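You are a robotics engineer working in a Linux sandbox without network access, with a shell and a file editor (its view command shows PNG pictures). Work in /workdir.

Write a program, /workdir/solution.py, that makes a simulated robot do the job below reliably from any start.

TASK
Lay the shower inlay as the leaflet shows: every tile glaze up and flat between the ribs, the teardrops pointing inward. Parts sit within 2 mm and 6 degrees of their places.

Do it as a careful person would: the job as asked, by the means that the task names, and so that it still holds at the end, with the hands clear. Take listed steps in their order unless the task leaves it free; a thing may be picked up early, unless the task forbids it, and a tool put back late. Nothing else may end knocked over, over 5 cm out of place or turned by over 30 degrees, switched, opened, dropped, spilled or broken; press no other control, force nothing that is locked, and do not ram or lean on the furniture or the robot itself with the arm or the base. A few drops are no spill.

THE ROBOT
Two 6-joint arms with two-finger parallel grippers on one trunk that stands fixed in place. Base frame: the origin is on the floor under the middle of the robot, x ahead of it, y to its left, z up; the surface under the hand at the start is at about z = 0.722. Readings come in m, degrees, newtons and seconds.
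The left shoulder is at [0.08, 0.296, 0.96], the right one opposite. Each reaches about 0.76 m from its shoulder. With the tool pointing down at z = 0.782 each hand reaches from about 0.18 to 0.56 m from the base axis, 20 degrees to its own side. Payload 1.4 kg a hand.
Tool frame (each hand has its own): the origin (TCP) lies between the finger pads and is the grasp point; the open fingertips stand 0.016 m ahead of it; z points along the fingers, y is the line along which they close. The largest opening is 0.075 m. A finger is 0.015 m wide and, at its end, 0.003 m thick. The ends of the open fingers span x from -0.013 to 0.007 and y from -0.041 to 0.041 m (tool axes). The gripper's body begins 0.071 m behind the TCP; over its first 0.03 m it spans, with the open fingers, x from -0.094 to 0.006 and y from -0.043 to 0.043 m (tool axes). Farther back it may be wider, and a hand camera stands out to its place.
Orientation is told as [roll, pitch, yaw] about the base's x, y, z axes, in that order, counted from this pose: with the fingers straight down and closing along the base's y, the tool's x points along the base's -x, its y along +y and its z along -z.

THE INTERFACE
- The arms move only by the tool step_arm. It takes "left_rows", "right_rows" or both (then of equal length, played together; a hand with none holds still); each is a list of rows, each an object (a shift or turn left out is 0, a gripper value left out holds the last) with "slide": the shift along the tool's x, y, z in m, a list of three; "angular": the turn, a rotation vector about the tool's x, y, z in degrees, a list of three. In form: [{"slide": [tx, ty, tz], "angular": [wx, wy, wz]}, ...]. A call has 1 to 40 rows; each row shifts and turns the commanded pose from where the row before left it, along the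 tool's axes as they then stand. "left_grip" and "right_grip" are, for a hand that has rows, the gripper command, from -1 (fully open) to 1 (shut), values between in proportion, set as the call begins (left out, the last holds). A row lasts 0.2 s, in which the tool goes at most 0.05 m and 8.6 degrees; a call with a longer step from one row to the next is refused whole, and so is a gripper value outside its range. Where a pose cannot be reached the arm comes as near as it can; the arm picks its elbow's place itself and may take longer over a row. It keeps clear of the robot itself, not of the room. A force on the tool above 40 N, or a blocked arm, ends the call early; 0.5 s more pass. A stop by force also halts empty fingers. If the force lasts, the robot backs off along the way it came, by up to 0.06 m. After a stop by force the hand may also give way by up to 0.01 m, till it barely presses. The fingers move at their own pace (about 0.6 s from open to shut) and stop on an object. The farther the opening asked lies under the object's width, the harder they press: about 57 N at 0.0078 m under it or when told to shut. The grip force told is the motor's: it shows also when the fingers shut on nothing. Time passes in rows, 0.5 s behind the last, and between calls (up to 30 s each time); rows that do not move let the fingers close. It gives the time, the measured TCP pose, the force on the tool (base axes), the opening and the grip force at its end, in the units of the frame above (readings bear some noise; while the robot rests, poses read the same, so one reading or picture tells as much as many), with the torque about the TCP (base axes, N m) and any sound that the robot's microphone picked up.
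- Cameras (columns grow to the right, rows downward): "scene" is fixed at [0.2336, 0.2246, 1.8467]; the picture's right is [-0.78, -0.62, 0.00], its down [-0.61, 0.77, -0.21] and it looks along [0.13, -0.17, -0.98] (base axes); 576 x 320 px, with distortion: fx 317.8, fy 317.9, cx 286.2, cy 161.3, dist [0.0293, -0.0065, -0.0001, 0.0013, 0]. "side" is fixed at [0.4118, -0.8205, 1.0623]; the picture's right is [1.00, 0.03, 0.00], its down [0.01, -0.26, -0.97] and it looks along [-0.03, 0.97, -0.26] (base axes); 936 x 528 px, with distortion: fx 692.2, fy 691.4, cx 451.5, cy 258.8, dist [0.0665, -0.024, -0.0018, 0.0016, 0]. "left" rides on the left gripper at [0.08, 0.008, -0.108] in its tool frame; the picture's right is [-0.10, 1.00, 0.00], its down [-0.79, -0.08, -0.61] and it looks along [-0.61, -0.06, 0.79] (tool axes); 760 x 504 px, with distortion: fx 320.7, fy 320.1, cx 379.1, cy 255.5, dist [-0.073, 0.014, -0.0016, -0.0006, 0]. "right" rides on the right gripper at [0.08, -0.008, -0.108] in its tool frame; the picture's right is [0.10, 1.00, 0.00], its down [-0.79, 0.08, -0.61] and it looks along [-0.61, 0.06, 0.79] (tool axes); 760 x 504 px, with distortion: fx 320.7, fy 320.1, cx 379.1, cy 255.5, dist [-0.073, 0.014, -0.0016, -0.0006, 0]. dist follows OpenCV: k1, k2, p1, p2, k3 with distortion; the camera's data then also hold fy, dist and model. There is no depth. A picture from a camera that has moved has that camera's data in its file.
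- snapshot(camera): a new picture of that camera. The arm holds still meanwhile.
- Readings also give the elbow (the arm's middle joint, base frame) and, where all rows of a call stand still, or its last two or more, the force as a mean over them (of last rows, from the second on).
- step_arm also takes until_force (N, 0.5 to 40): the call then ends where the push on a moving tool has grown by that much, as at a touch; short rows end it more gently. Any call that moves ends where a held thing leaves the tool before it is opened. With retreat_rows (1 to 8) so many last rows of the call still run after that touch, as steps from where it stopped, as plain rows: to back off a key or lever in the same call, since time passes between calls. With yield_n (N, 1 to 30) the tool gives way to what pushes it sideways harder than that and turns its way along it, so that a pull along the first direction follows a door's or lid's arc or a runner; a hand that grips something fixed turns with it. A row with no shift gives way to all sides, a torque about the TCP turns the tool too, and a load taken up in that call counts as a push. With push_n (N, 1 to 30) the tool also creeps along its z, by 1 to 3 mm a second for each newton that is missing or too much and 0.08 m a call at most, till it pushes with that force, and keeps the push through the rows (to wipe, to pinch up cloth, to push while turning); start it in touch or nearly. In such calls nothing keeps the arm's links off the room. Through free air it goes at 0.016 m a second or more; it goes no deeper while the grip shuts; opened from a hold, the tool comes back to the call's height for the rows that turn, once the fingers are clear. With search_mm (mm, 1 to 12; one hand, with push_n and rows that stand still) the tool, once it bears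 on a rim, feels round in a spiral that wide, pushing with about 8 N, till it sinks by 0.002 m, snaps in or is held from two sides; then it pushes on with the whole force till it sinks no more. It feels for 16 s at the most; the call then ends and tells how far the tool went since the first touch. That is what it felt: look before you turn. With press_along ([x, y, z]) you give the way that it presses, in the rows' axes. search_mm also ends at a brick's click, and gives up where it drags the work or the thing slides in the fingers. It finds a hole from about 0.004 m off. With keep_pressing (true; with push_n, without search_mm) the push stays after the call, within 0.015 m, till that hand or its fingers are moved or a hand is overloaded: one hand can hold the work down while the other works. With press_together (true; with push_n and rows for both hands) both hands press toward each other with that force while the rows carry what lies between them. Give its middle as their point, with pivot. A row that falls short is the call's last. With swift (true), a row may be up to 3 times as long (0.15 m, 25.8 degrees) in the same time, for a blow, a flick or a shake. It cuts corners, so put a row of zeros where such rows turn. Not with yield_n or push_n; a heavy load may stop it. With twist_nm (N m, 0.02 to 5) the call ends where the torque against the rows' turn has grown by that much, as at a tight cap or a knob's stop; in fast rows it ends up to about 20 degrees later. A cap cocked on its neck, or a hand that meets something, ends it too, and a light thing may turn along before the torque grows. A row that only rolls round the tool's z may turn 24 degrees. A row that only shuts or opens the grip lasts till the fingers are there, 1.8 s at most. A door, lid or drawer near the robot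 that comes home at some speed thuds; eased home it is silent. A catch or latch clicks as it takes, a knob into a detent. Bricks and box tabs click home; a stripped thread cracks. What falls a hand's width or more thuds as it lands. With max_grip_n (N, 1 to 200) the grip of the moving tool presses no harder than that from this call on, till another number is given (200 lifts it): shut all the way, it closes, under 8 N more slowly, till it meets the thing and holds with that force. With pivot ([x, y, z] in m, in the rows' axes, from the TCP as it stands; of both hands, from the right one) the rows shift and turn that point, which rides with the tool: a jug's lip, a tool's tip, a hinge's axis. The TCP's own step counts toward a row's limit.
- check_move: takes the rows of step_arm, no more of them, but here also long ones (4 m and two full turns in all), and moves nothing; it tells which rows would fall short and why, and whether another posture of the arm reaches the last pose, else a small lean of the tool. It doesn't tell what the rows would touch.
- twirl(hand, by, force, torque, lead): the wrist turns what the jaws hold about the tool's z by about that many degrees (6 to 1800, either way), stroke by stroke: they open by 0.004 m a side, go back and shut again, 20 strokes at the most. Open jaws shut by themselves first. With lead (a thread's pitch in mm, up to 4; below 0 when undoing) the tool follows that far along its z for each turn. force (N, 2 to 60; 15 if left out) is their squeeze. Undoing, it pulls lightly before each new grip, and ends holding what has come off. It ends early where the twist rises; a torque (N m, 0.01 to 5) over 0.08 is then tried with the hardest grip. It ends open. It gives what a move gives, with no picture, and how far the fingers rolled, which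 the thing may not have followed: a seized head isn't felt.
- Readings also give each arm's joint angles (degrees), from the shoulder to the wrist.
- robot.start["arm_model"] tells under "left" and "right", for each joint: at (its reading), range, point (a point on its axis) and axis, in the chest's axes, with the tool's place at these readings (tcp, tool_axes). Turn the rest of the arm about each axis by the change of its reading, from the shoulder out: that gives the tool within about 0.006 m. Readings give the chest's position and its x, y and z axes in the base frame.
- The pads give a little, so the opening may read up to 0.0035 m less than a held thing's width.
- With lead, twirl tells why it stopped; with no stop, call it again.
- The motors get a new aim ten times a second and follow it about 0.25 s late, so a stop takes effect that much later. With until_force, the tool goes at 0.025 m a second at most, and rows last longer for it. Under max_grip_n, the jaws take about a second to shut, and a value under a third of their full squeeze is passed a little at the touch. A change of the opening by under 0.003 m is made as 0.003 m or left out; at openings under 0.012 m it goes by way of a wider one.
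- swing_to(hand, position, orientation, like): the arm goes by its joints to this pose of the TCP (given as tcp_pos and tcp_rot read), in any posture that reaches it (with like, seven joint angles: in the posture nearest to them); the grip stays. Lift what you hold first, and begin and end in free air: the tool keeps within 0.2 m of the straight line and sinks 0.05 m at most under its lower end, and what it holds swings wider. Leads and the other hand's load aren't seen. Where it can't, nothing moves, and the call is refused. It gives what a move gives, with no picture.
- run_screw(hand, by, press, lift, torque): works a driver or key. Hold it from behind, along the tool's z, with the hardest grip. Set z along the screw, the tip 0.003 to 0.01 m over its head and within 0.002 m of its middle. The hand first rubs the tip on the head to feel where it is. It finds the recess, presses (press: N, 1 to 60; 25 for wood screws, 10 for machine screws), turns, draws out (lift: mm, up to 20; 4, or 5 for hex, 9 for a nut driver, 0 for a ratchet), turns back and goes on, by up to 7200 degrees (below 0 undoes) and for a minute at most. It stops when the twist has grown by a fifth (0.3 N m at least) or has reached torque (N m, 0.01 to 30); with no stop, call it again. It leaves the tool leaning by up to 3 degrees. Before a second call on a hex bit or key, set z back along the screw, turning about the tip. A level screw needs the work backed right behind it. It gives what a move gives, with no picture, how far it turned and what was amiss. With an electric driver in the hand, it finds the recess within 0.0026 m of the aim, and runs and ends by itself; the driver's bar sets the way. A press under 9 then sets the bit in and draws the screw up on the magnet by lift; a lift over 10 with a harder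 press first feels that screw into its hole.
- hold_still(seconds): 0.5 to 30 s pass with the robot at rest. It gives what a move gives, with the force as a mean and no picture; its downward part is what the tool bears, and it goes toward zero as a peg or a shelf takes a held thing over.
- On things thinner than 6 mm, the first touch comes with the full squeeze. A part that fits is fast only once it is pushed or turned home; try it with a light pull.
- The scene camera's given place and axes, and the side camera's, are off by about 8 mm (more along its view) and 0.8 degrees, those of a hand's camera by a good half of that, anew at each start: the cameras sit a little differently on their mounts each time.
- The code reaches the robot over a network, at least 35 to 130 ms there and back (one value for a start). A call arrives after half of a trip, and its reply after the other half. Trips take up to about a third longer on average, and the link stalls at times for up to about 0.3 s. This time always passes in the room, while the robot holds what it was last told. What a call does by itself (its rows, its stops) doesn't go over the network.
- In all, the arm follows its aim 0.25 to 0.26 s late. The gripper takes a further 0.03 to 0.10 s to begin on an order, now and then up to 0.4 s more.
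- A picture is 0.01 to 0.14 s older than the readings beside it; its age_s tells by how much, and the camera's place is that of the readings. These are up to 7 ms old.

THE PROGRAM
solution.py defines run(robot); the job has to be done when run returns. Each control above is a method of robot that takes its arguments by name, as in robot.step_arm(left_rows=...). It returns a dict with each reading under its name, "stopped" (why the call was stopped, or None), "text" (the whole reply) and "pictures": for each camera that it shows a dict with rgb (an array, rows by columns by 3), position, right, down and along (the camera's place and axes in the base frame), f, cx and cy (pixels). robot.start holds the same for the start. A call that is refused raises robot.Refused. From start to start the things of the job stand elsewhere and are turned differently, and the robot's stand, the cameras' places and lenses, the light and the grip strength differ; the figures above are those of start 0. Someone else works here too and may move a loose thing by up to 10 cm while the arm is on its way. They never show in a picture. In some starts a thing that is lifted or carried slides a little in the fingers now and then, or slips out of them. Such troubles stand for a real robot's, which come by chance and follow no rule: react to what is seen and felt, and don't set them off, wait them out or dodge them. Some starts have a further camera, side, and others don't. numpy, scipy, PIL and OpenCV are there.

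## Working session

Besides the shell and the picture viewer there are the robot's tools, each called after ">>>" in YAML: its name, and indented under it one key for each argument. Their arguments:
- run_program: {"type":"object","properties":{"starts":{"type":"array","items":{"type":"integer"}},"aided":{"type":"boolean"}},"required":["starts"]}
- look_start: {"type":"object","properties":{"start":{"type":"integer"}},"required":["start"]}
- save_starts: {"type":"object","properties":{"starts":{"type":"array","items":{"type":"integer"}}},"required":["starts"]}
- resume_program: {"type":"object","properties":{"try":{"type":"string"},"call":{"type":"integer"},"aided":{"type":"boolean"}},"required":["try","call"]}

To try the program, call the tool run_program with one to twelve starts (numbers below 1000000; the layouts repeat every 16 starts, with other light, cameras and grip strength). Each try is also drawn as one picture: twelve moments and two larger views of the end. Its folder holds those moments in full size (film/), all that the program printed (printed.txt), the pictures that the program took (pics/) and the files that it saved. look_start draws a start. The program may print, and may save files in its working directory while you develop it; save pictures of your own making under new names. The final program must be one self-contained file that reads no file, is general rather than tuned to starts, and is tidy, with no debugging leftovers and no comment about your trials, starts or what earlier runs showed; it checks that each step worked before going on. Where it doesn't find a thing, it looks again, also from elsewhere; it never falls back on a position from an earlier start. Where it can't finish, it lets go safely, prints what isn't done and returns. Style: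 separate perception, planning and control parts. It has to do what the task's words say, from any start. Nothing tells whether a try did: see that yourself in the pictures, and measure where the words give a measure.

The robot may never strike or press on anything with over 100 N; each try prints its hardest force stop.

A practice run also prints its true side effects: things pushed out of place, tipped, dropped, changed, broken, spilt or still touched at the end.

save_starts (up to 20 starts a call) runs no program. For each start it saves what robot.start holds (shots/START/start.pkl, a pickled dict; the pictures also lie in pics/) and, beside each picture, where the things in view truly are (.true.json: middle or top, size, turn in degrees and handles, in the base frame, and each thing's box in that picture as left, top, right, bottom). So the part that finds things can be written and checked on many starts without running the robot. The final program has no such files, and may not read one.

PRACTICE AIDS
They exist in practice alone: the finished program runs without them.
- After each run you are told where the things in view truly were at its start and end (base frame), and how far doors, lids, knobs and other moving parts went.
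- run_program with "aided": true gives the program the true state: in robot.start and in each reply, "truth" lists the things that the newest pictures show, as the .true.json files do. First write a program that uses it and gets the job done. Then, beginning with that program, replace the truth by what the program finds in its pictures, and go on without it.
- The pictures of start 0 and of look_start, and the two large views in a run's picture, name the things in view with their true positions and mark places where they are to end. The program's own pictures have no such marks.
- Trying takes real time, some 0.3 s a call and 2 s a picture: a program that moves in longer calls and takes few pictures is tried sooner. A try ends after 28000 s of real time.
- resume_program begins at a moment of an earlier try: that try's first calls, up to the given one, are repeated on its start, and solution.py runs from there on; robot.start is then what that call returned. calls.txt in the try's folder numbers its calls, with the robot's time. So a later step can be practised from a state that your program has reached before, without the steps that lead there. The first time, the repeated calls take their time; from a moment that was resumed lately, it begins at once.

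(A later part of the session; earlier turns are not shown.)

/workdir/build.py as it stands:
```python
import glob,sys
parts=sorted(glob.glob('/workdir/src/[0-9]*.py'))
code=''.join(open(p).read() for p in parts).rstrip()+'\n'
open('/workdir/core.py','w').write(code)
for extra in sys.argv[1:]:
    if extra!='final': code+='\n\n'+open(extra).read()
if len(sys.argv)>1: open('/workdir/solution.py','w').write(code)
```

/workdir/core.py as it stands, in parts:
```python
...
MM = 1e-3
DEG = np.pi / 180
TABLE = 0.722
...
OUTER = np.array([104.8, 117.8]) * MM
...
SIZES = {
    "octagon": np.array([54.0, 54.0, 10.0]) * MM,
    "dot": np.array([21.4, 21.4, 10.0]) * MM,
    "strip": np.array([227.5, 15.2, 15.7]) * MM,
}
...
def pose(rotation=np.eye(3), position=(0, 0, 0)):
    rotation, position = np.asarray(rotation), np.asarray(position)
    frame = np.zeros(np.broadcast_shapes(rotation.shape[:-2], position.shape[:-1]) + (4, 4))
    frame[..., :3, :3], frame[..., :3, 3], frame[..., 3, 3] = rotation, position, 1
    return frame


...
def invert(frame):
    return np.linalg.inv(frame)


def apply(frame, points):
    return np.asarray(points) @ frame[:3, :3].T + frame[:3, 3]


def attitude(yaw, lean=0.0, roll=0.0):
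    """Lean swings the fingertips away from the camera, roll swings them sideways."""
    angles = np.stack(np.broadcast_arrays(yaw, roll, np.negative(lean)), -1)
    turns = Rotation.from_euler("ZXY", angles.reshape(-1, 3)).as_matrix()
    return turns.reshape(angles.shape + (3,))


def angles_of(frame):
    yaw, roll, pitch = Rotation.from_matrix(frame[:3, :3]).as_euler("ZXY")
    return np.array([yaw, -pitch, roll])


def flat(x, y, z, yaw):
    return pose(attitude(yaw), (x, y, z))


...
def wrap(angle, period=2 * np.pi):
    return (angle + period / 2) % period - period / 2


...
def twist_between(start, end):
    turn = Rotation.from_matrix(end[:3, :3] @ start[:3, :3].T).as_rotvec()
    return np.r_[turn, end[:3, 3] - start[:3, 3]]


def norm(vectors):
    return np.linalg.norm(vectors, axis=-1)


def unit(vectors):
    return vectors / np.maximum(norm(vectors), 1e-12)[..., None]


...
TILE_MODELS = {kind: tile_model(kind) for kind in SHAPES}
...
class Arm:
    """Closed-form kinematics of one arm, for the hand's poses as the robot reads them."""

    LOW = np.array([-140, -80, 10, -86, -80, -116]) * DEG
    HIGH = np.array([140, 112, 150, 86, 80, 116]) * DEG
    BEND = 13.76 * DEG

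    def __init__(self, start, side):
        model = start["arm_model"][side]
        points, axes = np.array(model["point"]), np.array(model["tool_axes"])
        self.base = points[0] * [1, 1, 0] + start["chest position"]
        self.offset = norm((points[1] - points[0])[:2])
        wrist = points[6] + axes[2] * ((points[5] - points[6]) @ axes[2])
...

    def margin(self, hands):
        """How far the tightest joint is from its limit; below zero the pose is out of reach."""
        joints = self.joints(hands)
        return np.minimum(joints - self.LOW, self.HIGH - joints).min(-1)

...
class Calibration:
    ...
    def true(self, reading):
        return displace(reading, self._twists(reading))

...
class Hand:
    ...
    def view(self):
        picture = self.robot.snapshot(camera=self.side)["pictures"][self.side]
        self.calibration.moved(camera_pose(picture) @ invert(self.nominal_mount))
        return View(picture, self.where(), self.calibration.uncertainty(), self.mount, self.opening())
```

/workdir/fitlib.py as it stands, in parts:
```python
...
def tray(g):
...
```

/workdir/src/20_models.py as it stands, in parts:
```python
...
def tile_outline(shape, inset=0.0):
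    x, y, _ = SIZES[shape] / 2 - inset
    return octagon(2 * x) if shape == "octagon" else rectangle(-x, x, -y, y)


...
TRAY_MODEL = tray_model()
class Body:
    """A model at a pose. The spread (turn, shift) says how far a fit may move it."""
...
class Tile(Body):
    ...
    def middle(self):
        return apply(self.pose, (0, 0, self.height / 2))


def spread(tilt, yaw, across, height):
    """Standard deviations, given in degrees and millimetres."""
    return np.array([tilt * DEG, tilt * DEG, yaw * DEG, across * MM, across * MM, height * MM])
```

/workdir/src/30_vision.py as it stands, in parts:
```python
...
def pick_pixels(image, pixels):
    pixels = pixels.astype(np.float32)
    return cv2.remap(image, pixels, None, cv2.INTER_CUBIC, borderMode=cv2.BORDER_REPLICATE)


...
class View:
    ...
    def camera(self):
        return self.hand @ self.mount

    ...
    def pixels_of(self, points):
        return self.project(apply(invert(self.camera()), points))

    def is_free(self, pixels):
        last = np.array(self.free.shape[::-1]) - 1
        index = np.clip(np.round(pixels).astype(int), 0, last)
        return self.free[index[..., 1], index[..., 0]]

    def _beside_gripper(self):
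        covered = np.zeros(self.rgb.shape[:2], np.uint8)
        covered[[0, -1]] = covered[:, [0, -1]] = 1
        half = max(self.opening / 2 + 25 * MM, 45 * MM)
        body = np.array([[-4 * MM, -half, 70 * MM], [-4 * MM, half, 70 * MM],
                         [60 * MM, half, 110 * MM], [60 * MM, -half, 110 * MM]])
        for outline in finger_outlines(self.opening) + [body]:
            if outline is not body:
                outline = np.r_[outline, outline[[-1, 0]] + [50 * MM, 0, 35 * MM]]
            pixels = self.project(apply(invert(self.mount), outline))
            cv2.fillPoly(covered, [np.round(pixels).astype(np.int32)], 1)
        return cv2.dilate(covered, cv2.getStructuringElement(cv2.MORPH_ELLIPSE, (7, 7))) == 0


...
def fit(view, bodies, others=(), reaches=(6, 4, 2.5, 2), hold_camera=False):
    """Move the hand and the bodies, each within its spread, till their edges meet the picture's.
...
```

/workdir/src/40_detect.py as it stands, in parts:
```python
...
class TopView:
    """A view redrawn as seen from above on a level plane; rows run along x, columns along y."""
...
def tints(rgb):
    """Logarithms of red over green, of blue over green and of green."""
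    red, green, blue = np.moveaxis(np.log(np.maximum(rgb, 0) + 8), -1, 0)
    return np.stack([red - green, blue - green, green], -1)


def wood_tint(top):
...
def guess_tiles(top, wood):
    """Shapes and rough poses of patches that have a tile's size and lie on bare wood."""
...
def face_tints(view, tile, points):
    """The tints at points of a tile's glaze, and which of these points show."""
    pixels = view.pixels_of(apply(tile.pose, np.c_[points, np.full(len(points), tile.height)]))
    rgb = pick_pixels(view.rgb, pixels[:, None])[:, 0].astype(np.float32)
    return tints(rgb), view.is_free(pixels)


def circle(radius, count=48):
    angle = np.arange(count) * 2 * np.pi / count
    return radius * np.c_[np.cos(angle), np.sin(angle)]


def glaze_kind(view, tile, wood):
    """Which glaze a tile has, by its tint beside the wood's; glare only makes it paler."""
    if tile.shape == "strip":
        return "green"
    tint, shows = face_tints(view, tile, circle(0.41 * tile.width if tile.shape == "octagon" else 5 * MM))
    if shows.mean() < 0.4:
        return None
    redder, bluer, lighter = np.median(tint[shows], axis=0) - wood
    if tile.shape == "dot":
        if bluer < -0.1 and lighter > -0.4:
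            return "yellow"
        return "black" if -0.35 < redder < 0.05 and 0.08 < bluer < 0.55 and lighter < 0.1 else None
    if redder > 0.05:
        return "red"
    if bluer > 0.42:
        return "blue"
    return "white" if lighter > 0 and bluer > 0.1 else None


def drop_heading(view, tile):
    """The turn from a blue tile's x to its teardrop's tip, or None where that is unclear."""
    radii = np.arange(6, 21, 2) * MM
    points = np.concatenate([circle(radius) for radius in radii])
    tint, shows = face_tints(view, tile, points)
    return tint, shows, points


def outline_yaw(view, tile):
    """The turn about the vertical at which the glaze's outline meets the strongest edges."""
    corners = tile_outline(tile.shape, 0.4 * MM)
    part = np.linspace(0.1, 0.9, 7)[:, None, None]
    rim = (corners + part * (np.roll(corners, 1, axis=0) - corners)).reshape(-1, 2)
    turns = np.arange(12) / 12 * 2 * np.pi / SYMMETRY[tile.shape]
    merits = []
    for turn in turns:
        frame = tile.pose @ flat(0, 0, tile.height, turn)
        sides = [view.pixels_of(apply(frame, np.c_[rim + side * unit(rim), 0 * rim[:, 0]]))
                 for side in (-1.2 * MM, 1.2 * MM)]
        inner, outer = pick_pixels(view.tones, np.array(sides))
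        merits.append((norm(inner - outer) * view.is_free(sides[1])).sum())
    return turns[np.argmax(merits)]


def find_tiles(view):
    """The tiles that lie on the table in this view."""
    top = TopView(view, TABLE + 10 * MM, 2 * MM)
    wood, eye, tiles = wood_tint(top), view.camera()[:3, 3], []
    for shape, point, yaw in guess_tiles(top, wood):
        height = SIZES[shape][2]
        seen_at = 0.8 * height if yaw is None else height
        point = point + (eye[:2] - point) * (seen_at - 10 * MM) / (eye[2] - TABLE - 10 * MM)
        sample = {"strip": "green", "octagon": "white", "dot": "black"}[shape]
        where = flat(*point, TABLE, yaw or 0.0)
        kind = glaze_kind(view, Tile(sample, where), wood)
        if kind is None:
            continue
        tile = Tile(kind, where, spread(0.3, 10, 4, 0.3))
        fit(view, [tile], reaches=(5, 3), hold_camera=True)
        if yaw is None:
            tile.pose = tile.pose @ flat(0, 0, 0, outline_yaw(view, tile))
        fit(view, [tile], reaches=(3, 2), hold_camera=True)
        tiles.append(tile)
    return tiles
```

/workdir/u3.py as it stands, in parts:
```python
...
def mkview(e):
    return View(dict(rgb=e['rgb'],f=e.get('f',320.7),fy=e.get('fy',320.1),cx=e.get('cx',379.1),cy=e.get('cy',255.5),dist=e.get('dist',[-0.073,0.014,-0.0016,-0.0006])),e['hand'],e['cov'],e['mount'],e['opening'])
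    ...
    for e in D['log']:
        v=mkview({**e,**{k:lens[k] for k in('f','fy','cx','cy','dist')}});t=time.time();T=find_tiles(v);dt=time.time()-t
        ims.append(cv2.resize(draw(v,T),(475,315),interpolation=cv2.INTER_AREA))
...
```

View /workdir/tmp/drop.png

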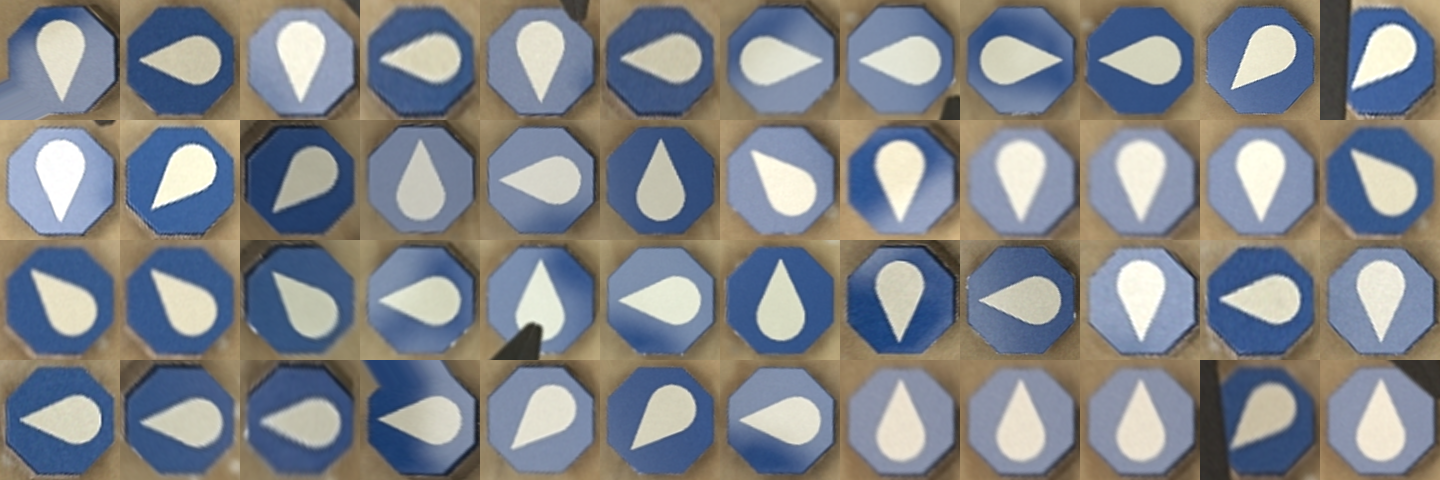

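```bash
cd /workdir && python - <<'E'
s=open('src/40_detect.py').read()
a=s.index('def drop_heading');b=s.index('def outline_yaw')
s=s[:a]+'''def drop_heading(view, tile):
    """The turn from a blue tile's x to its teardrop's tip, or None where that is unclear."""
    points = np.concatenate([circle(radius) for radius in np.arange(4, 23, 2) * MM])
    tint, shows = face_tints(view, tile, points)
    if shows.mean() < 0.6:
        return None
    turns, matches = np.arange(8) * 45 * DEG, []
    for turn in turns:
        x, y = (points[shows] @ attitude(turn)[:2, :2]).T / MM
        drop = (np.hypot(x + 8.5, y) < 12) | ((x > -4) & (np.abs(y) < 0.445 * (21 - x)))
        matches.append(np.corrcoef(drop, -tint[shows, 1])[0, 1])
    second, best = np.sort(matches)[-2:]
    return turns[np.argmax(matches)] if best > max(0.7, second + 0.1) else None


'''+s[b:]
a=s.index('def find_tiles')
s=s[:a]+'''def lies_on_wood(view, tile, wood):
    """Whether enough of the tile shows, with bare wood on every side that shows."""
    corners = tile_outline(tile.shape)
    part = np.linspace(0.05, 0.95, 10)[:, None, None]
    rim = (corners + part * (np.roll(corners, 1, axis=0) - corners)).swapaxes(0, 1)
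    if face_tints(view, tile, rim.reshape(-1, 2))[1].mean() < (0.8 if tile.shape == "dot" else 0.5):
        return False
    bare = []
    for side in rim:
        around = np.c_[side + 14 * MM * unit(side.mean(0)), np.zeros(len(side))]
        pixels = view.pixels_of(apply(tile.pose, around))
        tint = tints(pick_pixels(view.rgb, pixels[:, None])[:, 0].astype(np.float32)) - wood
        like = (norm(tint[:, :2]) < 0.16)[view.is_free(pixels)]
        bare.append(like.mean() if len(like) > 2 else 1.0)
    return min(bare[::2]) > 0.3 if tile.shape == "strip" else np.mean(bare) > 0.4


def gap_between(one, other):
    """How far apart two outlines are, roughly; below zero they overlap."""
    gaps = []
    for first, second in ((one, other), (other, one)):
        normals = unit(np.roll(first, -1, axis=0) - first) @ [[0, -1], [1, 0]]
        gaps.append(((second @ normals.T).min(0) - (first * normals).sum(1)).max())
    return max(gaps)


def find_tiles(view, tray):
    """The tiles that lie on the table in this view."""
    top = TopView(view, TABLE + 10 * MM, 2 * MM)
    wood, eye, tiles = wood_tint(top), view.camera()[:3, 3], []
    for shape, point, yaw in guess_tiles(top, wood):
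        height = SIZES[shape][2]
        seen_at = 0.8 * height if yaw is None else height
        point = point + (eye[:2] - point) * (seen_at - 10 * MM) / (eye[2] - TABLE - 10 * MM)
        where = flat(*point, TABLE, yaw or 0.0)
        if (np.abs(invert(tray.pose) @ where)[:2, 3] < OUTER + 4 * MM).all():
            continue
        sample = {"strip": "green", "octagon": "white", "dot": "black"}[shape]
        kind = glaze_kind(view, Tile(sample, where), wood)
        if kind is None:
            continue
        tile = Tile(kind, where, spread(0.3, 10, 4, 0.3))
        fit(view, [tile], reaches=(5, 3), hold_camera=True)
        if yaw is None:
            tile.pose = tile.pose @ flat(0, 0, 0, outline_yaw(view, tile))
        fit(view, [tile], reaches=(3, 2), hold_camera=True)
        if tile.score < 0.68 or tile.seen < 10 or not lies_on_wood(view, tile, wood):
            continue
        turn = drop_heading(view, tile) if kind == "blue" else 0.0
        if turn is not None and glaze_kind(view, tile, wood) == kind:
            tile.pose = tile.pose @ flat(0, 0, 0, turn)
            tiles.append(tile)
    kept = []
    for tile in sorted(tiles, key=lambda tile: (tile.shape == "dot", -tile.score)):
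        if all(gap_between(tile.footprint(), other.footprint()) > -5 * MM for other in kept):
            kept.append(tile)
    return kept


'''
open('src/40_detect.py','w').write(s)
s=open('src/20_models.py').read()
s=s.replace('''        return apply(self.pose, (0, 0, self.height / 2))
''','''        return apply(self.pose, (0, 0, self.height / 2))

    def footprint(self):
        return tile_outline(self.shape) @ self.pose[:2, :2].T + self.pose[:2, 3]
''')
open('src/20_models.py','w').write(s)
s=open('src/30_vision.py').read()
s=s.replace("half = max(self.opening / 2 + 25 * MM, 45 * MM)","half = max(self.opening / 2 + 25 * MM, 50 * MM)")
open('src/30_vision.py','w').write(s)
s=open('u3.py').read()
s=s.replace("find_tiles(v)","find_tiles(v,Body(TRAY_MODEL,e['tray']))")
open('u3.py','w').write(s)
E
python build.py; OMP_NUM_THREADS=1 python u3.py 0 5 7 10 13; cat > u5.py <<'E'
from u3 import *
for st in (0,5,6,7,10,13):
    D=pickle.load(open(f'runs/007_start{st}/log.pkl','rb'));M=[]
    for k,e in enumerate(D['log']):
        v=mkview(e)
        for t in find_tiles(v,Body(TRAY_MODEL,e['tray'])):
            for m in M:
                if norm(m[0].middle()-t.middle())<.025: m.append(t);break
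            else: M.append([t])
    print(st,len(M))
    for m in sorted(M,key=lambda m:m[0].kind):
        P=np.array([t.middle() for t in m]);c=np.median(P,0)
        tr=min(D['truth'],key=lambda t:norm(t['centre']-c));d=(c-tr['centre'])*1e3
        ex=''
        if m[0].kind=='blue': ex=np.round([wrap(angles_of(t.pose)[0]-tr['yaw']*DEG)/DEG for t in m])
        if len(m)<2 or len({t.kind for t in m})>1 or norm(P-c).max()>.004 or (m[0].kind=='blue' and abs(ex).max()>5):
            print('  ',[t.kind[:3] for t in m],np.round(c,3),'sd',round(norm(P-c).max()*1e3,1),tr['name'] if norm(d)<30 else '-',d if norm(d)<30 else '',ex,round(min(t.score for t in m),2))
E
OMP_NUM_THREADS=1 python u5.py
```

```text
0 0.2 320.7 379.1
5 0.16 320.7 379.1
7 0.17 320.7 379.1
10 0.19 320.7 379.1
13 0.2 320.7 379.1
0 24
   ['bla', 'bla', 'bla'] [ 0.28 -0.24  0.73] sd 6.1 black dot tile [-3.15  2.71  0.  ]  0.76
   ['bla', 'bla', 'bla'] [ 0.35 -0.24  0.73] sd 4.7 black dot tile [-2.57  2.2   0.01]  0.9
   ['gre'] [0.23 0.2  0.73] sd 0.0 -   0.91
   ['gre'] [0.23 0.23 0.73] sd 0.0 -   0.78
   ['gre'] [ 0.58 -0.01  0.73] sd 0.0 -   0.84
   ['whi', 'blu', 'blu', 'blu', 'blu'] [ 0.28 -0.14  0.73] sd 2.7 teardrop tile [-3.03  3.36  0.01]  1.0
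   ['yel'] [0.37 0.54 0.73] sd 0.0 yellow dot tile [-2.23  4.98 -0.01]  1.0
   ['yel'] [0.28 0.49 0.73] sd 0.0 -   1.0
5 21
   ['bla'] [0.52 0.35 0.73] sd 0.0 -   1.0
   ['bla'] [ 0.38 -0.4   0.73] sd 0.0 black dot tile [-28.54  -5.87  -0.02]  1.0
   ['bla'] [ 0.44 -0.43  0.73] sd 0.0 -   0.97
   ['blu', 'blu', 'blu', 'blu', 'blu', 'blu', 'blu', 'blu', 'blu', 'blu'] [0.55 0.17 0.73] sd 3.4 teardrop tile [ 15.08 -18.25   0.03] [-5. -5. -5. -5. -5. -4. -5. -7. -5. -5.] 1.0
   ['blu', 'whi', 'whi', 'blu', 'blu'] [0.36 0.17 0.73] sd 2.8 teardrop tile [14.92 -2.13 -0.04] [ -5. -95. -95.  -5.  -5.] 1.0
   ['gre', 'gre', 'gre', 'gre', 'gre', 'gre', 'gre'] [0.7  0.21 0.73] sd 23.4 -   0.96
   ['gre'] [ 0.28 -0.03  0.73] sd 0.0 -   0.87
   ['whi', 'whi', 'blu'] [ 0.31 -0.31  0.73] sd 0.7 teardrop tile [-21.84  -1.2   -0.01]  1.0
   ['whi', 'blu', 'blu', 'blu'] [ 0.42 -0.28  0.73] sd 0.9 teardrop tile [-20.24  -9.62   0.01]  1.0
   ['yel'] [0.47 0.36 0.73] sd 0.0 black dot tile [-22.8   -6.63   0.  ]  1.0
6 18
   ['bla'] [ 0.35 -0.21  0.73] sd 0.0 -   1.0
   ['bla'] [0.57 0.32 0.73] sd 0.0 teardrop tile [-10.61 -24.84   0.12]  0.88
   ['blu'] [ 0.4  -0.11  0.73] sd 0.0 teardrop tile [-15.61  22.37   0.02] [-5.] 1.0
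   ['gre', 'gre', 'gre', 'gre', 'gre', 'gre'] [0.71 0.28 0.73] sd 9.1 -   0.81
   ['gre'] [0.33 0.05 0.73] sd 0.0 -   0.87
   ['red'] [ 0.55 -0.14  0.73] sd 0.0 red octagon tile [-17.91  12.1    0.06]  0.97
   ['whi', 'whi', 'whi', 'whi', 'whi'] [ 0.51 -0.05  0.73] sd 7.5 white octagon tile [-9.63 14.58 -0.08]  0.78
   ['whi', 'whi', 'whi', 'whi', 'whi', 'whi', 'whi'] [ 0.61 -0.06  0.73] sd 13.2 white octagon tile [-9.41  5.82 -0.06]  0.73
7 24
   ['blu'] [0.51 0.23 0.73] sd 0.0 -  [4.] 0.74
   ['gre'] [0.28 0.14 0.73] sd 0.0 -   0.86
   ['gre'] [0.28 0.17 0.73] sd 0.0 -   0.86
   ['gre'] [0.28 0.37 0.73] sd 0.0 -   0.98
   ['red', 'red', 'red', 'red', 'red', 'red', 'red', 'red'] [ 0.63 -0.15  0.73] sd 22.3 red octagon tile [-3.11 -9.15 -0.  ]  0.82
   ['yel'] [0.3  0.47 0.73] sd 0.0 -   1.0
10 22
   ['blu', 'whi', 'blu', 'blu', 'blu'] [ 0.36 -0.26  0.73] sd 1.7 teardrop tile [-7.46  8.03 -0.  ] [  -1. -135.   -0.    0.    0.] 1.0
   ['gre'] [0.23 0.05 0.73] sd 0.0 -   0.8
   ['gre'] [0.23 0.15 0.73] sd 0.0 -   0.82
   ['gre'] [0.23 0.4  0.73] sd 0.0 -   0.95
13 24
   ['bla'] [ 0.44 -0.33  0.73] sd 0.0 -   0.86
   ['bla'] [ 0.35 -0.4   0.73] sd 0.0 black dot tile [-15.01  13.73  -0.02]  1.0
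   ['bla'] [ 0.45 -0.36  0.73] sd 0.0 black dot tile [-16.04  14.53  -0.02]  0.95
   ['bla'] [ 0.55 -0.4   0.73] sd 0.0 -   0.93
   ['blu'] [ 0.47 -0.26  0.73] sd 0.0 -  [-68.] 0.7
   ['gre', 'gre', 'gre', 'gre', 'gre', 'gre', 'gre', 'gre', 'gre', 'gre'] [0.65 0.16 0.73] sd 4.8 -   0.73
   ['gre'] [0.62 0.17 0.73] sd 0.0 -   1.0
   ['red'] [ 0.55 -0.28  0.73] sd 0.0 -   0.84
   ['yel'] [0.41 0.38 0.73] sd 0.0 -   1.0
```

```bash
cd /workdir && python - <<'E'
s=open('src/40_detect.py').read()
s=s.replace("min(bare[::2]) > 0.3","min(bare[1::2]) > 0.3")
s=s.replace('''    if redder > 0.05:
        return "red"
    if bluer > 0.42:
        return "blue"
    return "white" if lighter > 0 and bluer > 0.1 else None
''','''    middle = face_tints(view, tile, circle(5 * MM))
    even = middle[1].sum() > 8 and norm(np.median(middle[0][middle[1]], axis=0)[:2] - wood[:2] - [redder, bluer])
    if redder > 0.05:
        return "red"
    if bluer > 0.42 or even > 0.12:
        return "blue"
    return "white" if lighter > 0 and bluer > 0.1 and middle[1].any() else None
''')
s=s.replace('''    middle = face_tints(view, tile, circle(5 * MM))
    even = middle[1].sum() > 8 and norm(np.median(middle[0][middle[1]], axis=0)[:2] - wood[:2] - [redder, bluer])
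    if redder > 0.05:
        return "red"
    if bluer > 0.42 or even > 0.12:
        return "blue"
    return "white" if lighter > 0 and bluer > 0.1 and middle[1].any() else None
''','''    if redder > 0.05:
        return "red"
    if bluer > 0.5 or drop_heading(view, tile) is not None:
        return "blue"
    return "white" if lighter > 0 and bluer > 0.1 and shows.mean() > 0.6 else None
''')
s=s.replace('''        sample = {"strip": "green", "octagon": "white", "dot": "black"}[shape]
        kind = glaze_kind(view, Tile(sample, where), wood)
        if kind is None:
            continue
        tile = Tile(kind, where, spread(0.3, 10, 4, 0.3))
''','''        sample = {"strip": "green", "octagon": "white", "dot": "black"}[shape]
        tile = Tile(sample, where, spread(0.3, 10, 4, 0.3))
''')
s=s.replace('''        if tile.score < 0.68 or tile.seen < 10 or not lies_on_wood(view, tile, wood):
            continue
        turn = drop_heading(view, tile) if kind == "blue" else 0.0
        if turn is not None and glaze_kind(view, tile, wood) == kind:
            tile.pose = tile.pose @ flat(0, 0, 0, turn)
            tiles.append(tile)
''','''        least = 0.72 if shape == "dot" else 0.86
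        if tile.score < least or tile.seen < 10 or not lies_on_wood(view, tile, wood):
            continue
        tile.kind = glaze_kind(view, tile, wood)
        turn = drop_heading(view, tile) if tile.kind == "blue" else 0.0
        if tile.kind and turn is not None:
            tile.model, tile.pose = TILE_MODELS[tile.kind], tile.pose @ flat(0, 0, 0, turn)
            tiles.append(tile)
''')
open('src/40_detect.py','w').write(s)
E
python build.py; OMP_NUM_THREADS=1 python u5.py;  OMP_NUM_THREADS=1 python u3.py 13
```

```text
0 20
   ['bla', 'bla', 'bla'] [ 0.28 -0.24  0.73] sd 6.1 black dot tile [-3.15  2.71  0.  ]  0.76
   ['bla', 'bla', 'bla'] [ 0.35 -0.24  0.73] sd 4.7 black dot tile [-2.57  2.2   0.01]  0.9
   ['yel'] [0.37 0.54 0.73] sd 0.0 yellow dot tile [-2.23  4.98 -0.01]  1.0
   ['yel'] [0.28 0.49 0.73] sd 0.0 -   1.0
5 19
   ['bla'] [0.52 0.35 0.73] sd 0.0 -   1.0
   ['bla'] [ 0.38 -0.4   0.73] sd 0.0 black dot tile [-28.54  -5.87  -0.02]  1.0
   ['bla'] [ 0.44 -0.43  0.73] sd 0.0 -   0.97
   ['blu', 'blu', 'blu', 'blu', 'blu', 'blu', 'blu', 'blu', 'blu', 'blu'] [0.55 0.17 0.73] sd 3.4 teardrop tile [ 15.08 -18.25   0.03] [-5. -5. -5. -5. -5. -4. -5. -7. -5. -5.] 1.0
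   ['yel'] [0.47 0.36 0.73] sd 0.0 black dot tile [-22.8   -6.63   0.  ]  1.0
6 16
   ['bla'] [ 0.35 -0.21  0.73] sd 0.0 -   1.0
   ['bla'] [0.57 0.32 0.73] sd 0.0 teardrop tile [-10.61 -24.84   0.12]  0.88
   ['blu'] [ 0.4  -0.11  0.73] sd 0.0 teardrop tile [-15.61  22.37   0.02] [-5.] 1.0
   ['blu', 'blu', 'blu', 'blu', 'blu', 'blu', 'blu', 'blu', 'blu', 'bla'] [0.6  0.35 0.73] sd 20.8 teardrop tile [21.68  8.38  0.02] [  -4.   -4.   -4.   -5.   -4.   -4.   -4.   -4.   -5. -119.] 0.74
   ['gre', 'gre', 'gre', 'gre'] [0.71 0.28 0.73] sd 8.7 -   0.99
   ['red'] [ 0.55 -0.14  0.73] sd 0.0 red octagon tile [-17.91  12.1    0.06]  0.97
7 20
   ['yel'] [0.3  0.47 0.73] sd 0.0 -   1.0
10 19
13 21
   ['bla'] [ 0.44 -0.33  0.73] sd 0.0 -   0.86
   ['bla'] [ 0.35 -0.4   0.73] sd 0.0 black dot tile [-15.01  13.73  -0.02]  1.0
   ['bla'] [ 0.45 -0.36  0.73] sd 0.0 black dot tile [-16.04  14.53  -0.02]  0.95
   ['bla'] [ 0.55 -0.4   0.73] sd 0.0 -   0.93
   ['yel'] [0.41 0.38 0.73] sd 0.0 -   1.0
13 0.32 320.7 379.1
```

View /workdir/tmp/sv13.png

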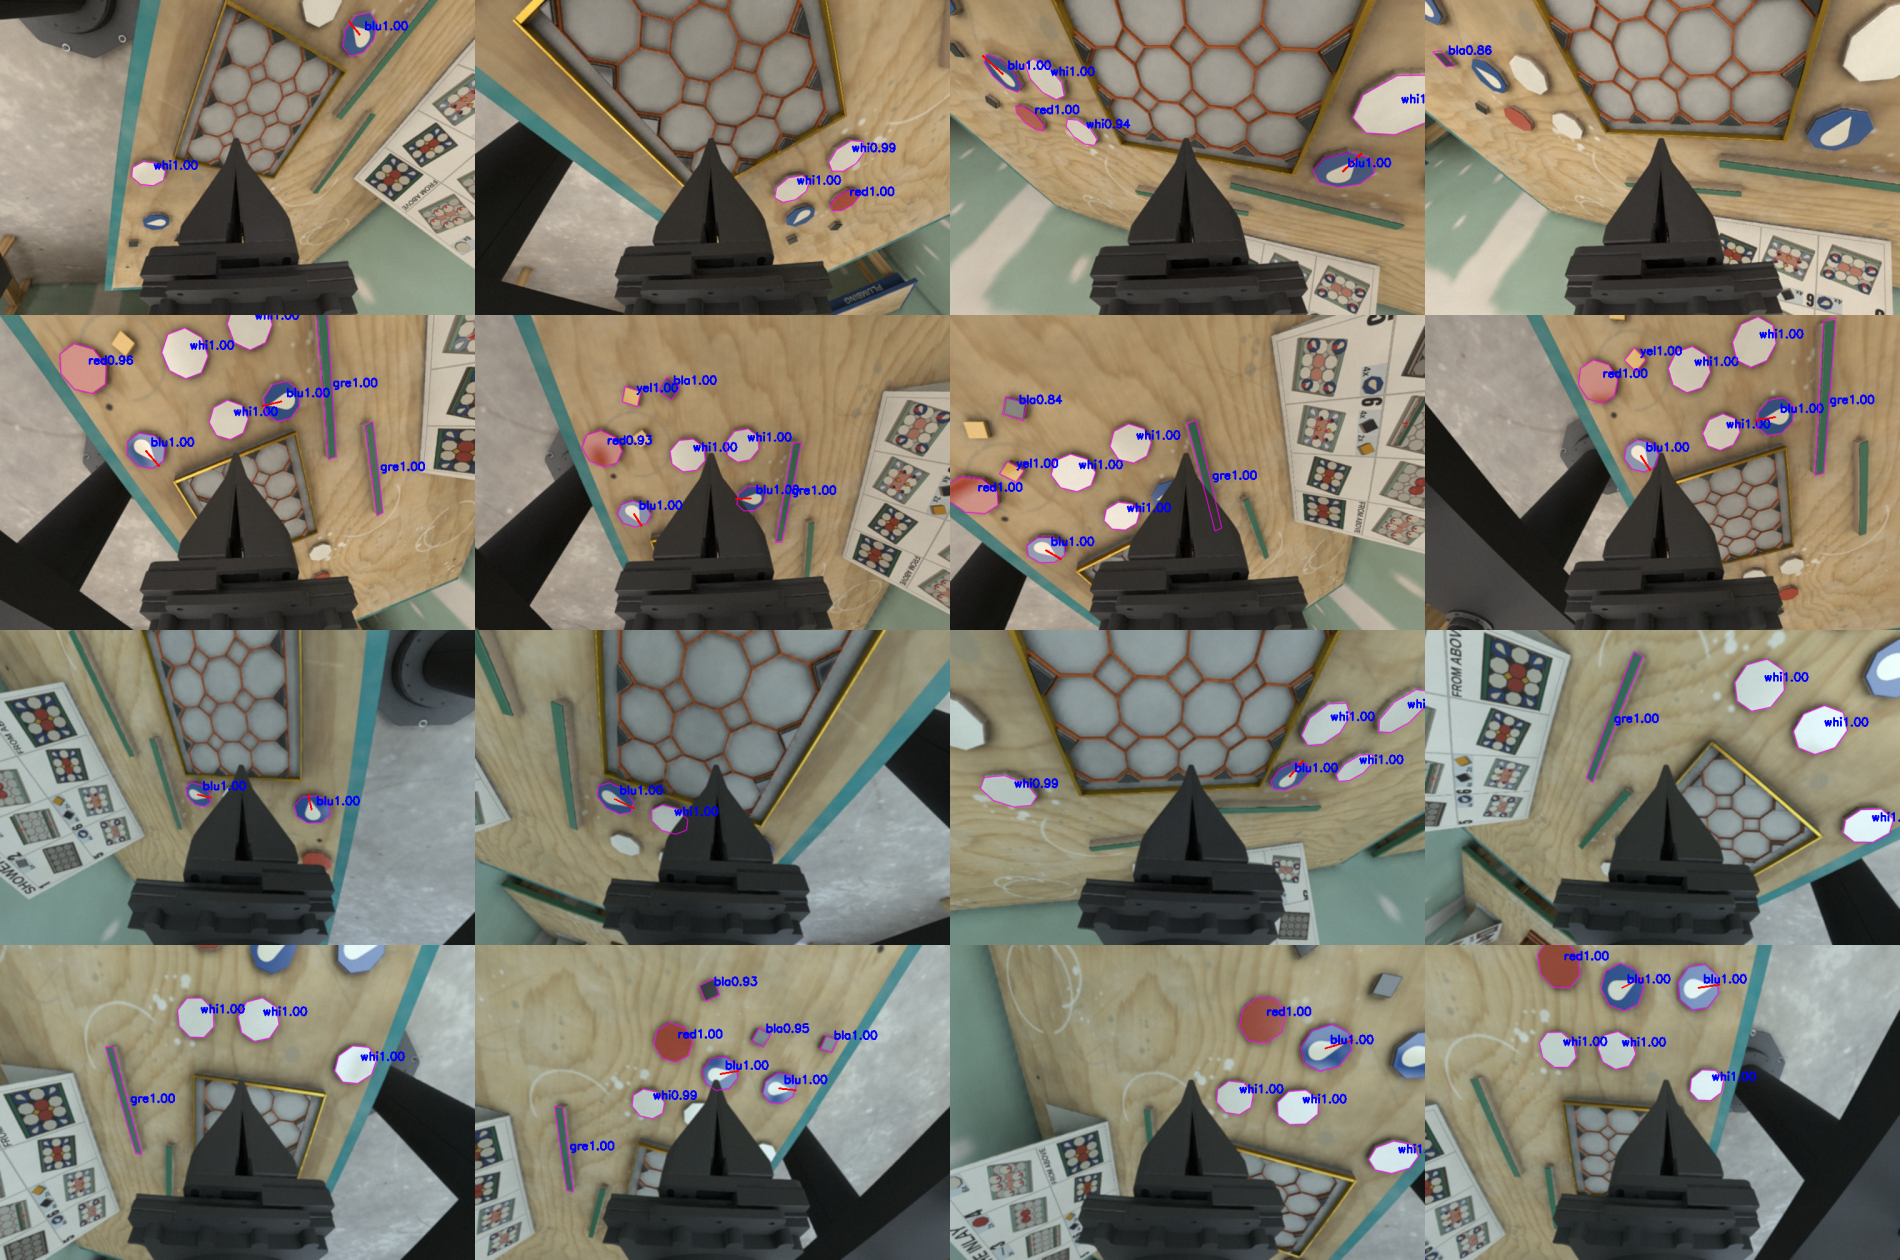

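```bash
cd /workdir && cat > u6.py <<'E'
import json,numpy as np,cv2,glob
np.set_printoptions(suppress=True,linewidth=170,precision=2)
for st in range(16):
    T={}
    for f in glob.glob(f'shots/{st}/pics/*.true.json'):
        for t in json.load(open(f))['things']: T[tuple(t['centre'])]=t
    out=[]
    for c,t in T.items():
        d=min(np.hypot(c[0]-.08,c[1]-s*.296) for s in(1,-1))
        if d>.55 or c[0]<.25: out.append(f"{t['name'][:3]}({c[0]:.2f},{c[1]:.2f})r{d:.2f}")
    cam=json.load(open(f'shots/{st}/pics/000_scene.json'));im=cv2.imread(f'shots/{st}/pics/000_scene.png')[...,::-1].astype(float)
    R=np.c_[cam['right'],cam['down'],cam['along']];p=np.array(cam['position'])
    def back(px):
        r=np.c_[(px[:,0]-cam['cx'])/cam['f'],(px[:,1]-cam['cy'])/cam['f'],np.ones(len(px))]@R.T
        return (p+r*((.73-p[2])/r[:,2:]))[:,:2]
    tt=[t for t in json.load(open(f'shots/{st}/pics/000_scene.true.json'))['things'] if 'box' in t]
    off=np.median([np.array(t['centre'][:2])-back(np.array([[(t['box'][0]+t['box'][2])/2,(t['box'][1]+t['box'][3])/2]]))[0] for t in tt],0)
    L=np.log(im+8);a=L[...,0]-L[...,1];b=L[...,2]-L[...,1]
    m=((a<-.12)&(b<-.08)&(L[...,1]<np.log(150))).astype(np.uint8)
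    n,lab,stt,_=cv2.connectedComponentsWithStats(m);S=[]
    for k in range(1,n):
        if 35<stt[k,4]<400:
            P=back(np.argwhere(lab==k)[:,::-1])+off;c=P.mean(0);ax=np.linalg.svd(P-c)[2];e=np.ptp((P-c)@ax.T,axis=0)
            if e[0]>.08 and e[1]<.03 and .3<c[0]<.85 and abs(c[1])<.6:
                sh=np.array([.08,.296*np.sign(c[1])]);hd=np.arctan2(*(c-sh)[::-1]);y=np.arctan2(ax[0,1],ax[0,0])
                S.append(f"[{c[0]:.2f},{c[1]:.2f} L{e[0]:.2f} r{np.linalg.norm(c-sh):.2f} rel{(np.degrees(y-hd)+90)%180-90:.0f}]")
    print(st,' '.join(S),'|',' '.join(out))
E
python u6.py
```

```text
0 [0.51,-0.54 L0.48 r0.50 rel30] [0.58,0.01 L0.22 r0.57 rel-42] [0.61,0.40 L0.23 r0.54 rel65] | 
1 [0.74,-0.03 L0.22 r0.71 rel45] [0.68,0.24 L0.22 r0.60 rel-81] | 
2 [0.64,-0.18 L0.22 r0.57 rel77] [0.58,0.19 L0.20 r0.51 rel82] [0.31,-0.60 L0.12 r0.38 rel53] | 
3 [0.63,-0.20 L0.17 r0.56 rel76] [0.53,0.31 L0.22 r0.45 rel-72] | tea(0.24,0.18)r0.20 whi(0.23,-0.21)r0.17 red(0.23,0.27)r0.15 bla(0.21,-0.40)r0.16
4 [0.65,0.25 L0.22 r0.57 rel-71] [0.51,-0.54 L0.33 r0.50 rel31] [0.62,0.01 L0.22 r0.61 rel79] | 
5 [0.76,-0.27 L0.18 r0.68 rel80] [0.68,0.24 L0.23 r0.61 rel-54] | 
6 [0.67,-0.54 L0.43 r0.63 rel22] [0.73,-0.16 L0.22 r0.67 rel71] [0.70,0.28 L0.22 r0.62 rel2] | whi(0.62,-0.06)r0.59 whi(0.67,0.38)r0.59 bla(0.58,0.53)r0.56
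7 [0.70,-0.02 L0.11 r0.68 rel-79] [0.69,0.35 L0.22 r0.61 rel-60] | red(0.64,-0.14)r0.58
8 [0.33,-0.42 L0.33 r0.28 rel-64] [0.70,-0.09 L0.23 r0.66 rel62] [0.33,-0.12 L0.24 r0.30 rel55] [0.73,0.17 L0.23 r0.66 rel-80] [0.31,0.04 L0.17 r0.34 rel-41] | whi(0.61,-0.10)r0.57
9 [0.53,-0.25 L0.22 r0.46 rel83] [0.55,0.30 L0.22 r0.47 rel73] | tea(0.23,-0.23)r0.16 tea(0.21,0.22)r0.15 whi(0.24,-0.14)r0.22 red(0.24,0.32)r0.16 bla(0.23,-0.34)r0.16
10 [0.83,-0.09 L0.09 r0.78 rel71] [0.61,-0.18 L0.20 r0.54 rel-88] [0.75,-0.06 L0.08 r0.71 rel67] | 
11 [0.72,0.30 L0.23 r0.64 rel49] | whi(0.67,0.12)r0.62
12 [0.49,-0.07 L0.22 r0.47 rel66] [0.53,0.18 L0.22 r0.46 rel-64] | tea(0.24,0.12)r0.24 red(0.21,0.24)r0.14 bla(0.20,-0.28)r0.12
13 [0.75,-0.04 L0.22 r0.71 rel74] [0.33,-0.21 L0.30 r0.27 rel71] [0.67,0.15 L0.23 r0.61 rel-81] | 
14 [0.67,0.02 L0.22 r0.65 rel-69] [0.71,0.27 L0.22 r0.63 rel61] [0.33,0.38 L0.27 r0.27 rel72] | 
15 [0.70,0.33 L0.21 r0.62 rel68] [0.33,0.43 L0.38 r0.28 rel63] [0.68,-0.04 L0.22 r0.66 rel80] [0.33,-0.17 L0.58 r0.28 rel65] | red(0.64,-0.25)r0.56 tea(0.70,0.11)r0.64
```

```bash
cd /workdir && python - <<'E'
s=open('src/50_kinematics.py').read()
s=s.replace('''    def margin(self, hands):
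        """How far the tightest''','''    def hands(self, joints):
        heading, shoulder, elbow, pitch, sway, roll = np.moveaxis(joints, -1, 0)
        angles = np.stack([shoulder, shoulder + elbow, shoulder + elbow + pitch + self.BEND], -1)
        out, up = self.offset + np.sin(angles) @ self.links, np.cos(angles) @ self.links
        wrist = self.base + np.stack([out * np.cos(heading), out * np.sin(heading), up], -1)
        turn = attitude(heading, np.pi - angles[..., 2]) @ attitude(0.0, 0.0, sway) @ attitude(roll)
        return pose(turn, wrist - turn @ self.wrist)

    def nearest(self, hands, margin):
        """The poses that come of keeping every joint this far from its limits."""
        joints = self.joints(hands)
        elbow = np.clip(joints[..., 2], self.LOW[2] + margin, self.HIGH[2] - margin)
        joints += (elbow - joints[..., 2])[..., None] * [0, -0.5, 1, -0.5, 0, 0]
        return self.hands(np.clip(joints, self.LOW + margin, self.HIGH - margin))

    def margin(self, hands):
        """How far the tightest''')
s=s.replace("HIGH = np.array([140, 112, 150, 86, 80, 116])","HIGH = np.array([140, 112, 157, 86, 80, 116])")
open('src/50_kinematics.py','w').write(s)
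E
python build.py; cat > u7.py <<'E'
from core import *
import pickle
np.set_printoptions(suppress=True,linewidth=170,precision=3)
S0=pickle.load(open('shots/0/start.pkl','rb'));arm=Arm(S0,'left');print(arm.links,arm.wrist,arm.base,S0['arm_model']['left']['range'])
T=pose(attitude(.5,.2,-.3),(.4,.2,.8));print(twist_between(T,arm.hands(arm.joints(T))))
r=np.arange(.3,.8,.005)
def reach(yaw,lean,roll,z=.731,m=6):
    ok=arm.margin(pose(attitude(yaw*DEG,lean*DEG,roll*DEG),np.c_[.08+r,.296+0*r,z+0*r]))>m*DEG
    return r[ok].max() if ok.any() else 0
for yaw in(0,15,30,45,60,75,90,105):
    print(yaw,[(ro,)+max((round(float(reach(yaw,le,-ro)),3),le) for le in range(-20,36,5)) for ro in(0,10,20,30,40,50,60)],[ (ro,float(round(reach(yaw,0,ro),3))) for ro in(30,)])
r=np.arange(.05,.4,.005)
for yaw in(0,45,90):
    print(yaw,[(le,float(r[arm.margin(pose(attitude(yaw*DEG,le*DEG),np.c_[.08+r,.296+0*r,.728+0*r]))>3*DEG].min().round(3))) for le in(-20,-10,0,10)])
E
python u7.py
```

```text
[0.264 0.252 0.074] [0.049 0.    0.182] [0.06 0.3  0.96] [[-148.0, 173.0], [-88.0, 118.0], [0.0, 0.0], [2.0, 175.0], [-88.0, 88.0], [2.0, 178.0], [-118.0, 118.0]]
[ 0.  0. -0.  0.  0.  0.]
0 [(0, 0.615, 35), (10, 0.615, 35), (20, 0.615, 35), (30, 0.61, 35), (40, 0.605, 35), (50, 0.6, 35), (60, 0.595, 35)] [(30, 0.445)]
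15 [(0, 0.61, 35), (10, 0.62, 35), (20, 0.63, 35), (30, 0.64, 35), (40, 0.645, 35), (50, 0.645, 35), (60, 0.65, 35)] [(30, 0.415)]
30 [(0, 0.6, 35), (10, 0.62, 35), (20, 0.64, 35), (30, 0.66, 35), (40, 0.67, 35), (50, 0.68, 35), (60, 0.685, 35)] [(30, 0.38)]
45 [(0, 0.58, 35), (10, 0.615, 35), (20, 0.64, 35), (30, 0.67, 35), (40, 0.69, 35), (50, 0.705, 35), (60, 0.715, 35)] [(30, 0.355)]
60 [(0, 0.555, 35), (10, 0.595, 35), (20, 0.635, 35), (30, 0.665, 35), (40, 0.695, 35), (50, 0.715, 35), (60, 0.73, 35)] [(30, 0.34)]
75 [(0, 0.53, 35), (10, 0.57, 35), (20, 0.615, 35), (30, 0.65, 35), (40, 0.685, 35), (50, 0.71, 35), (60, 0.73, 35)] [(30, 0.335)]
90 [(0, 0.51, 10), (10, 0.555, 15), (20, 0.6, 15), (30, 0.64, 20), (40, 0.675, 20), (50, 0.705, 20), (60, 0.725, 20)] [(30, 0.335)]
105 [(0, 0.53, -15), (10, 0.57, -10), (20, 0.61, -5), (30, 0.645, 0), (40, 0.68, 0), (50, 0.71, 0), (60, 0.725, 5)] [(30, 0.35)]
0 [(-20, 0.05), (-10, 0.05), (0, 0.065), (10, 0.11)]
45 [(-20, 0.05), (-10, 0.05), (0, 0.08), (10, 0.115)]
90 [(-20, 0.05), (-10, 0.085), (0, 0.11), (10, 0.115)]
```

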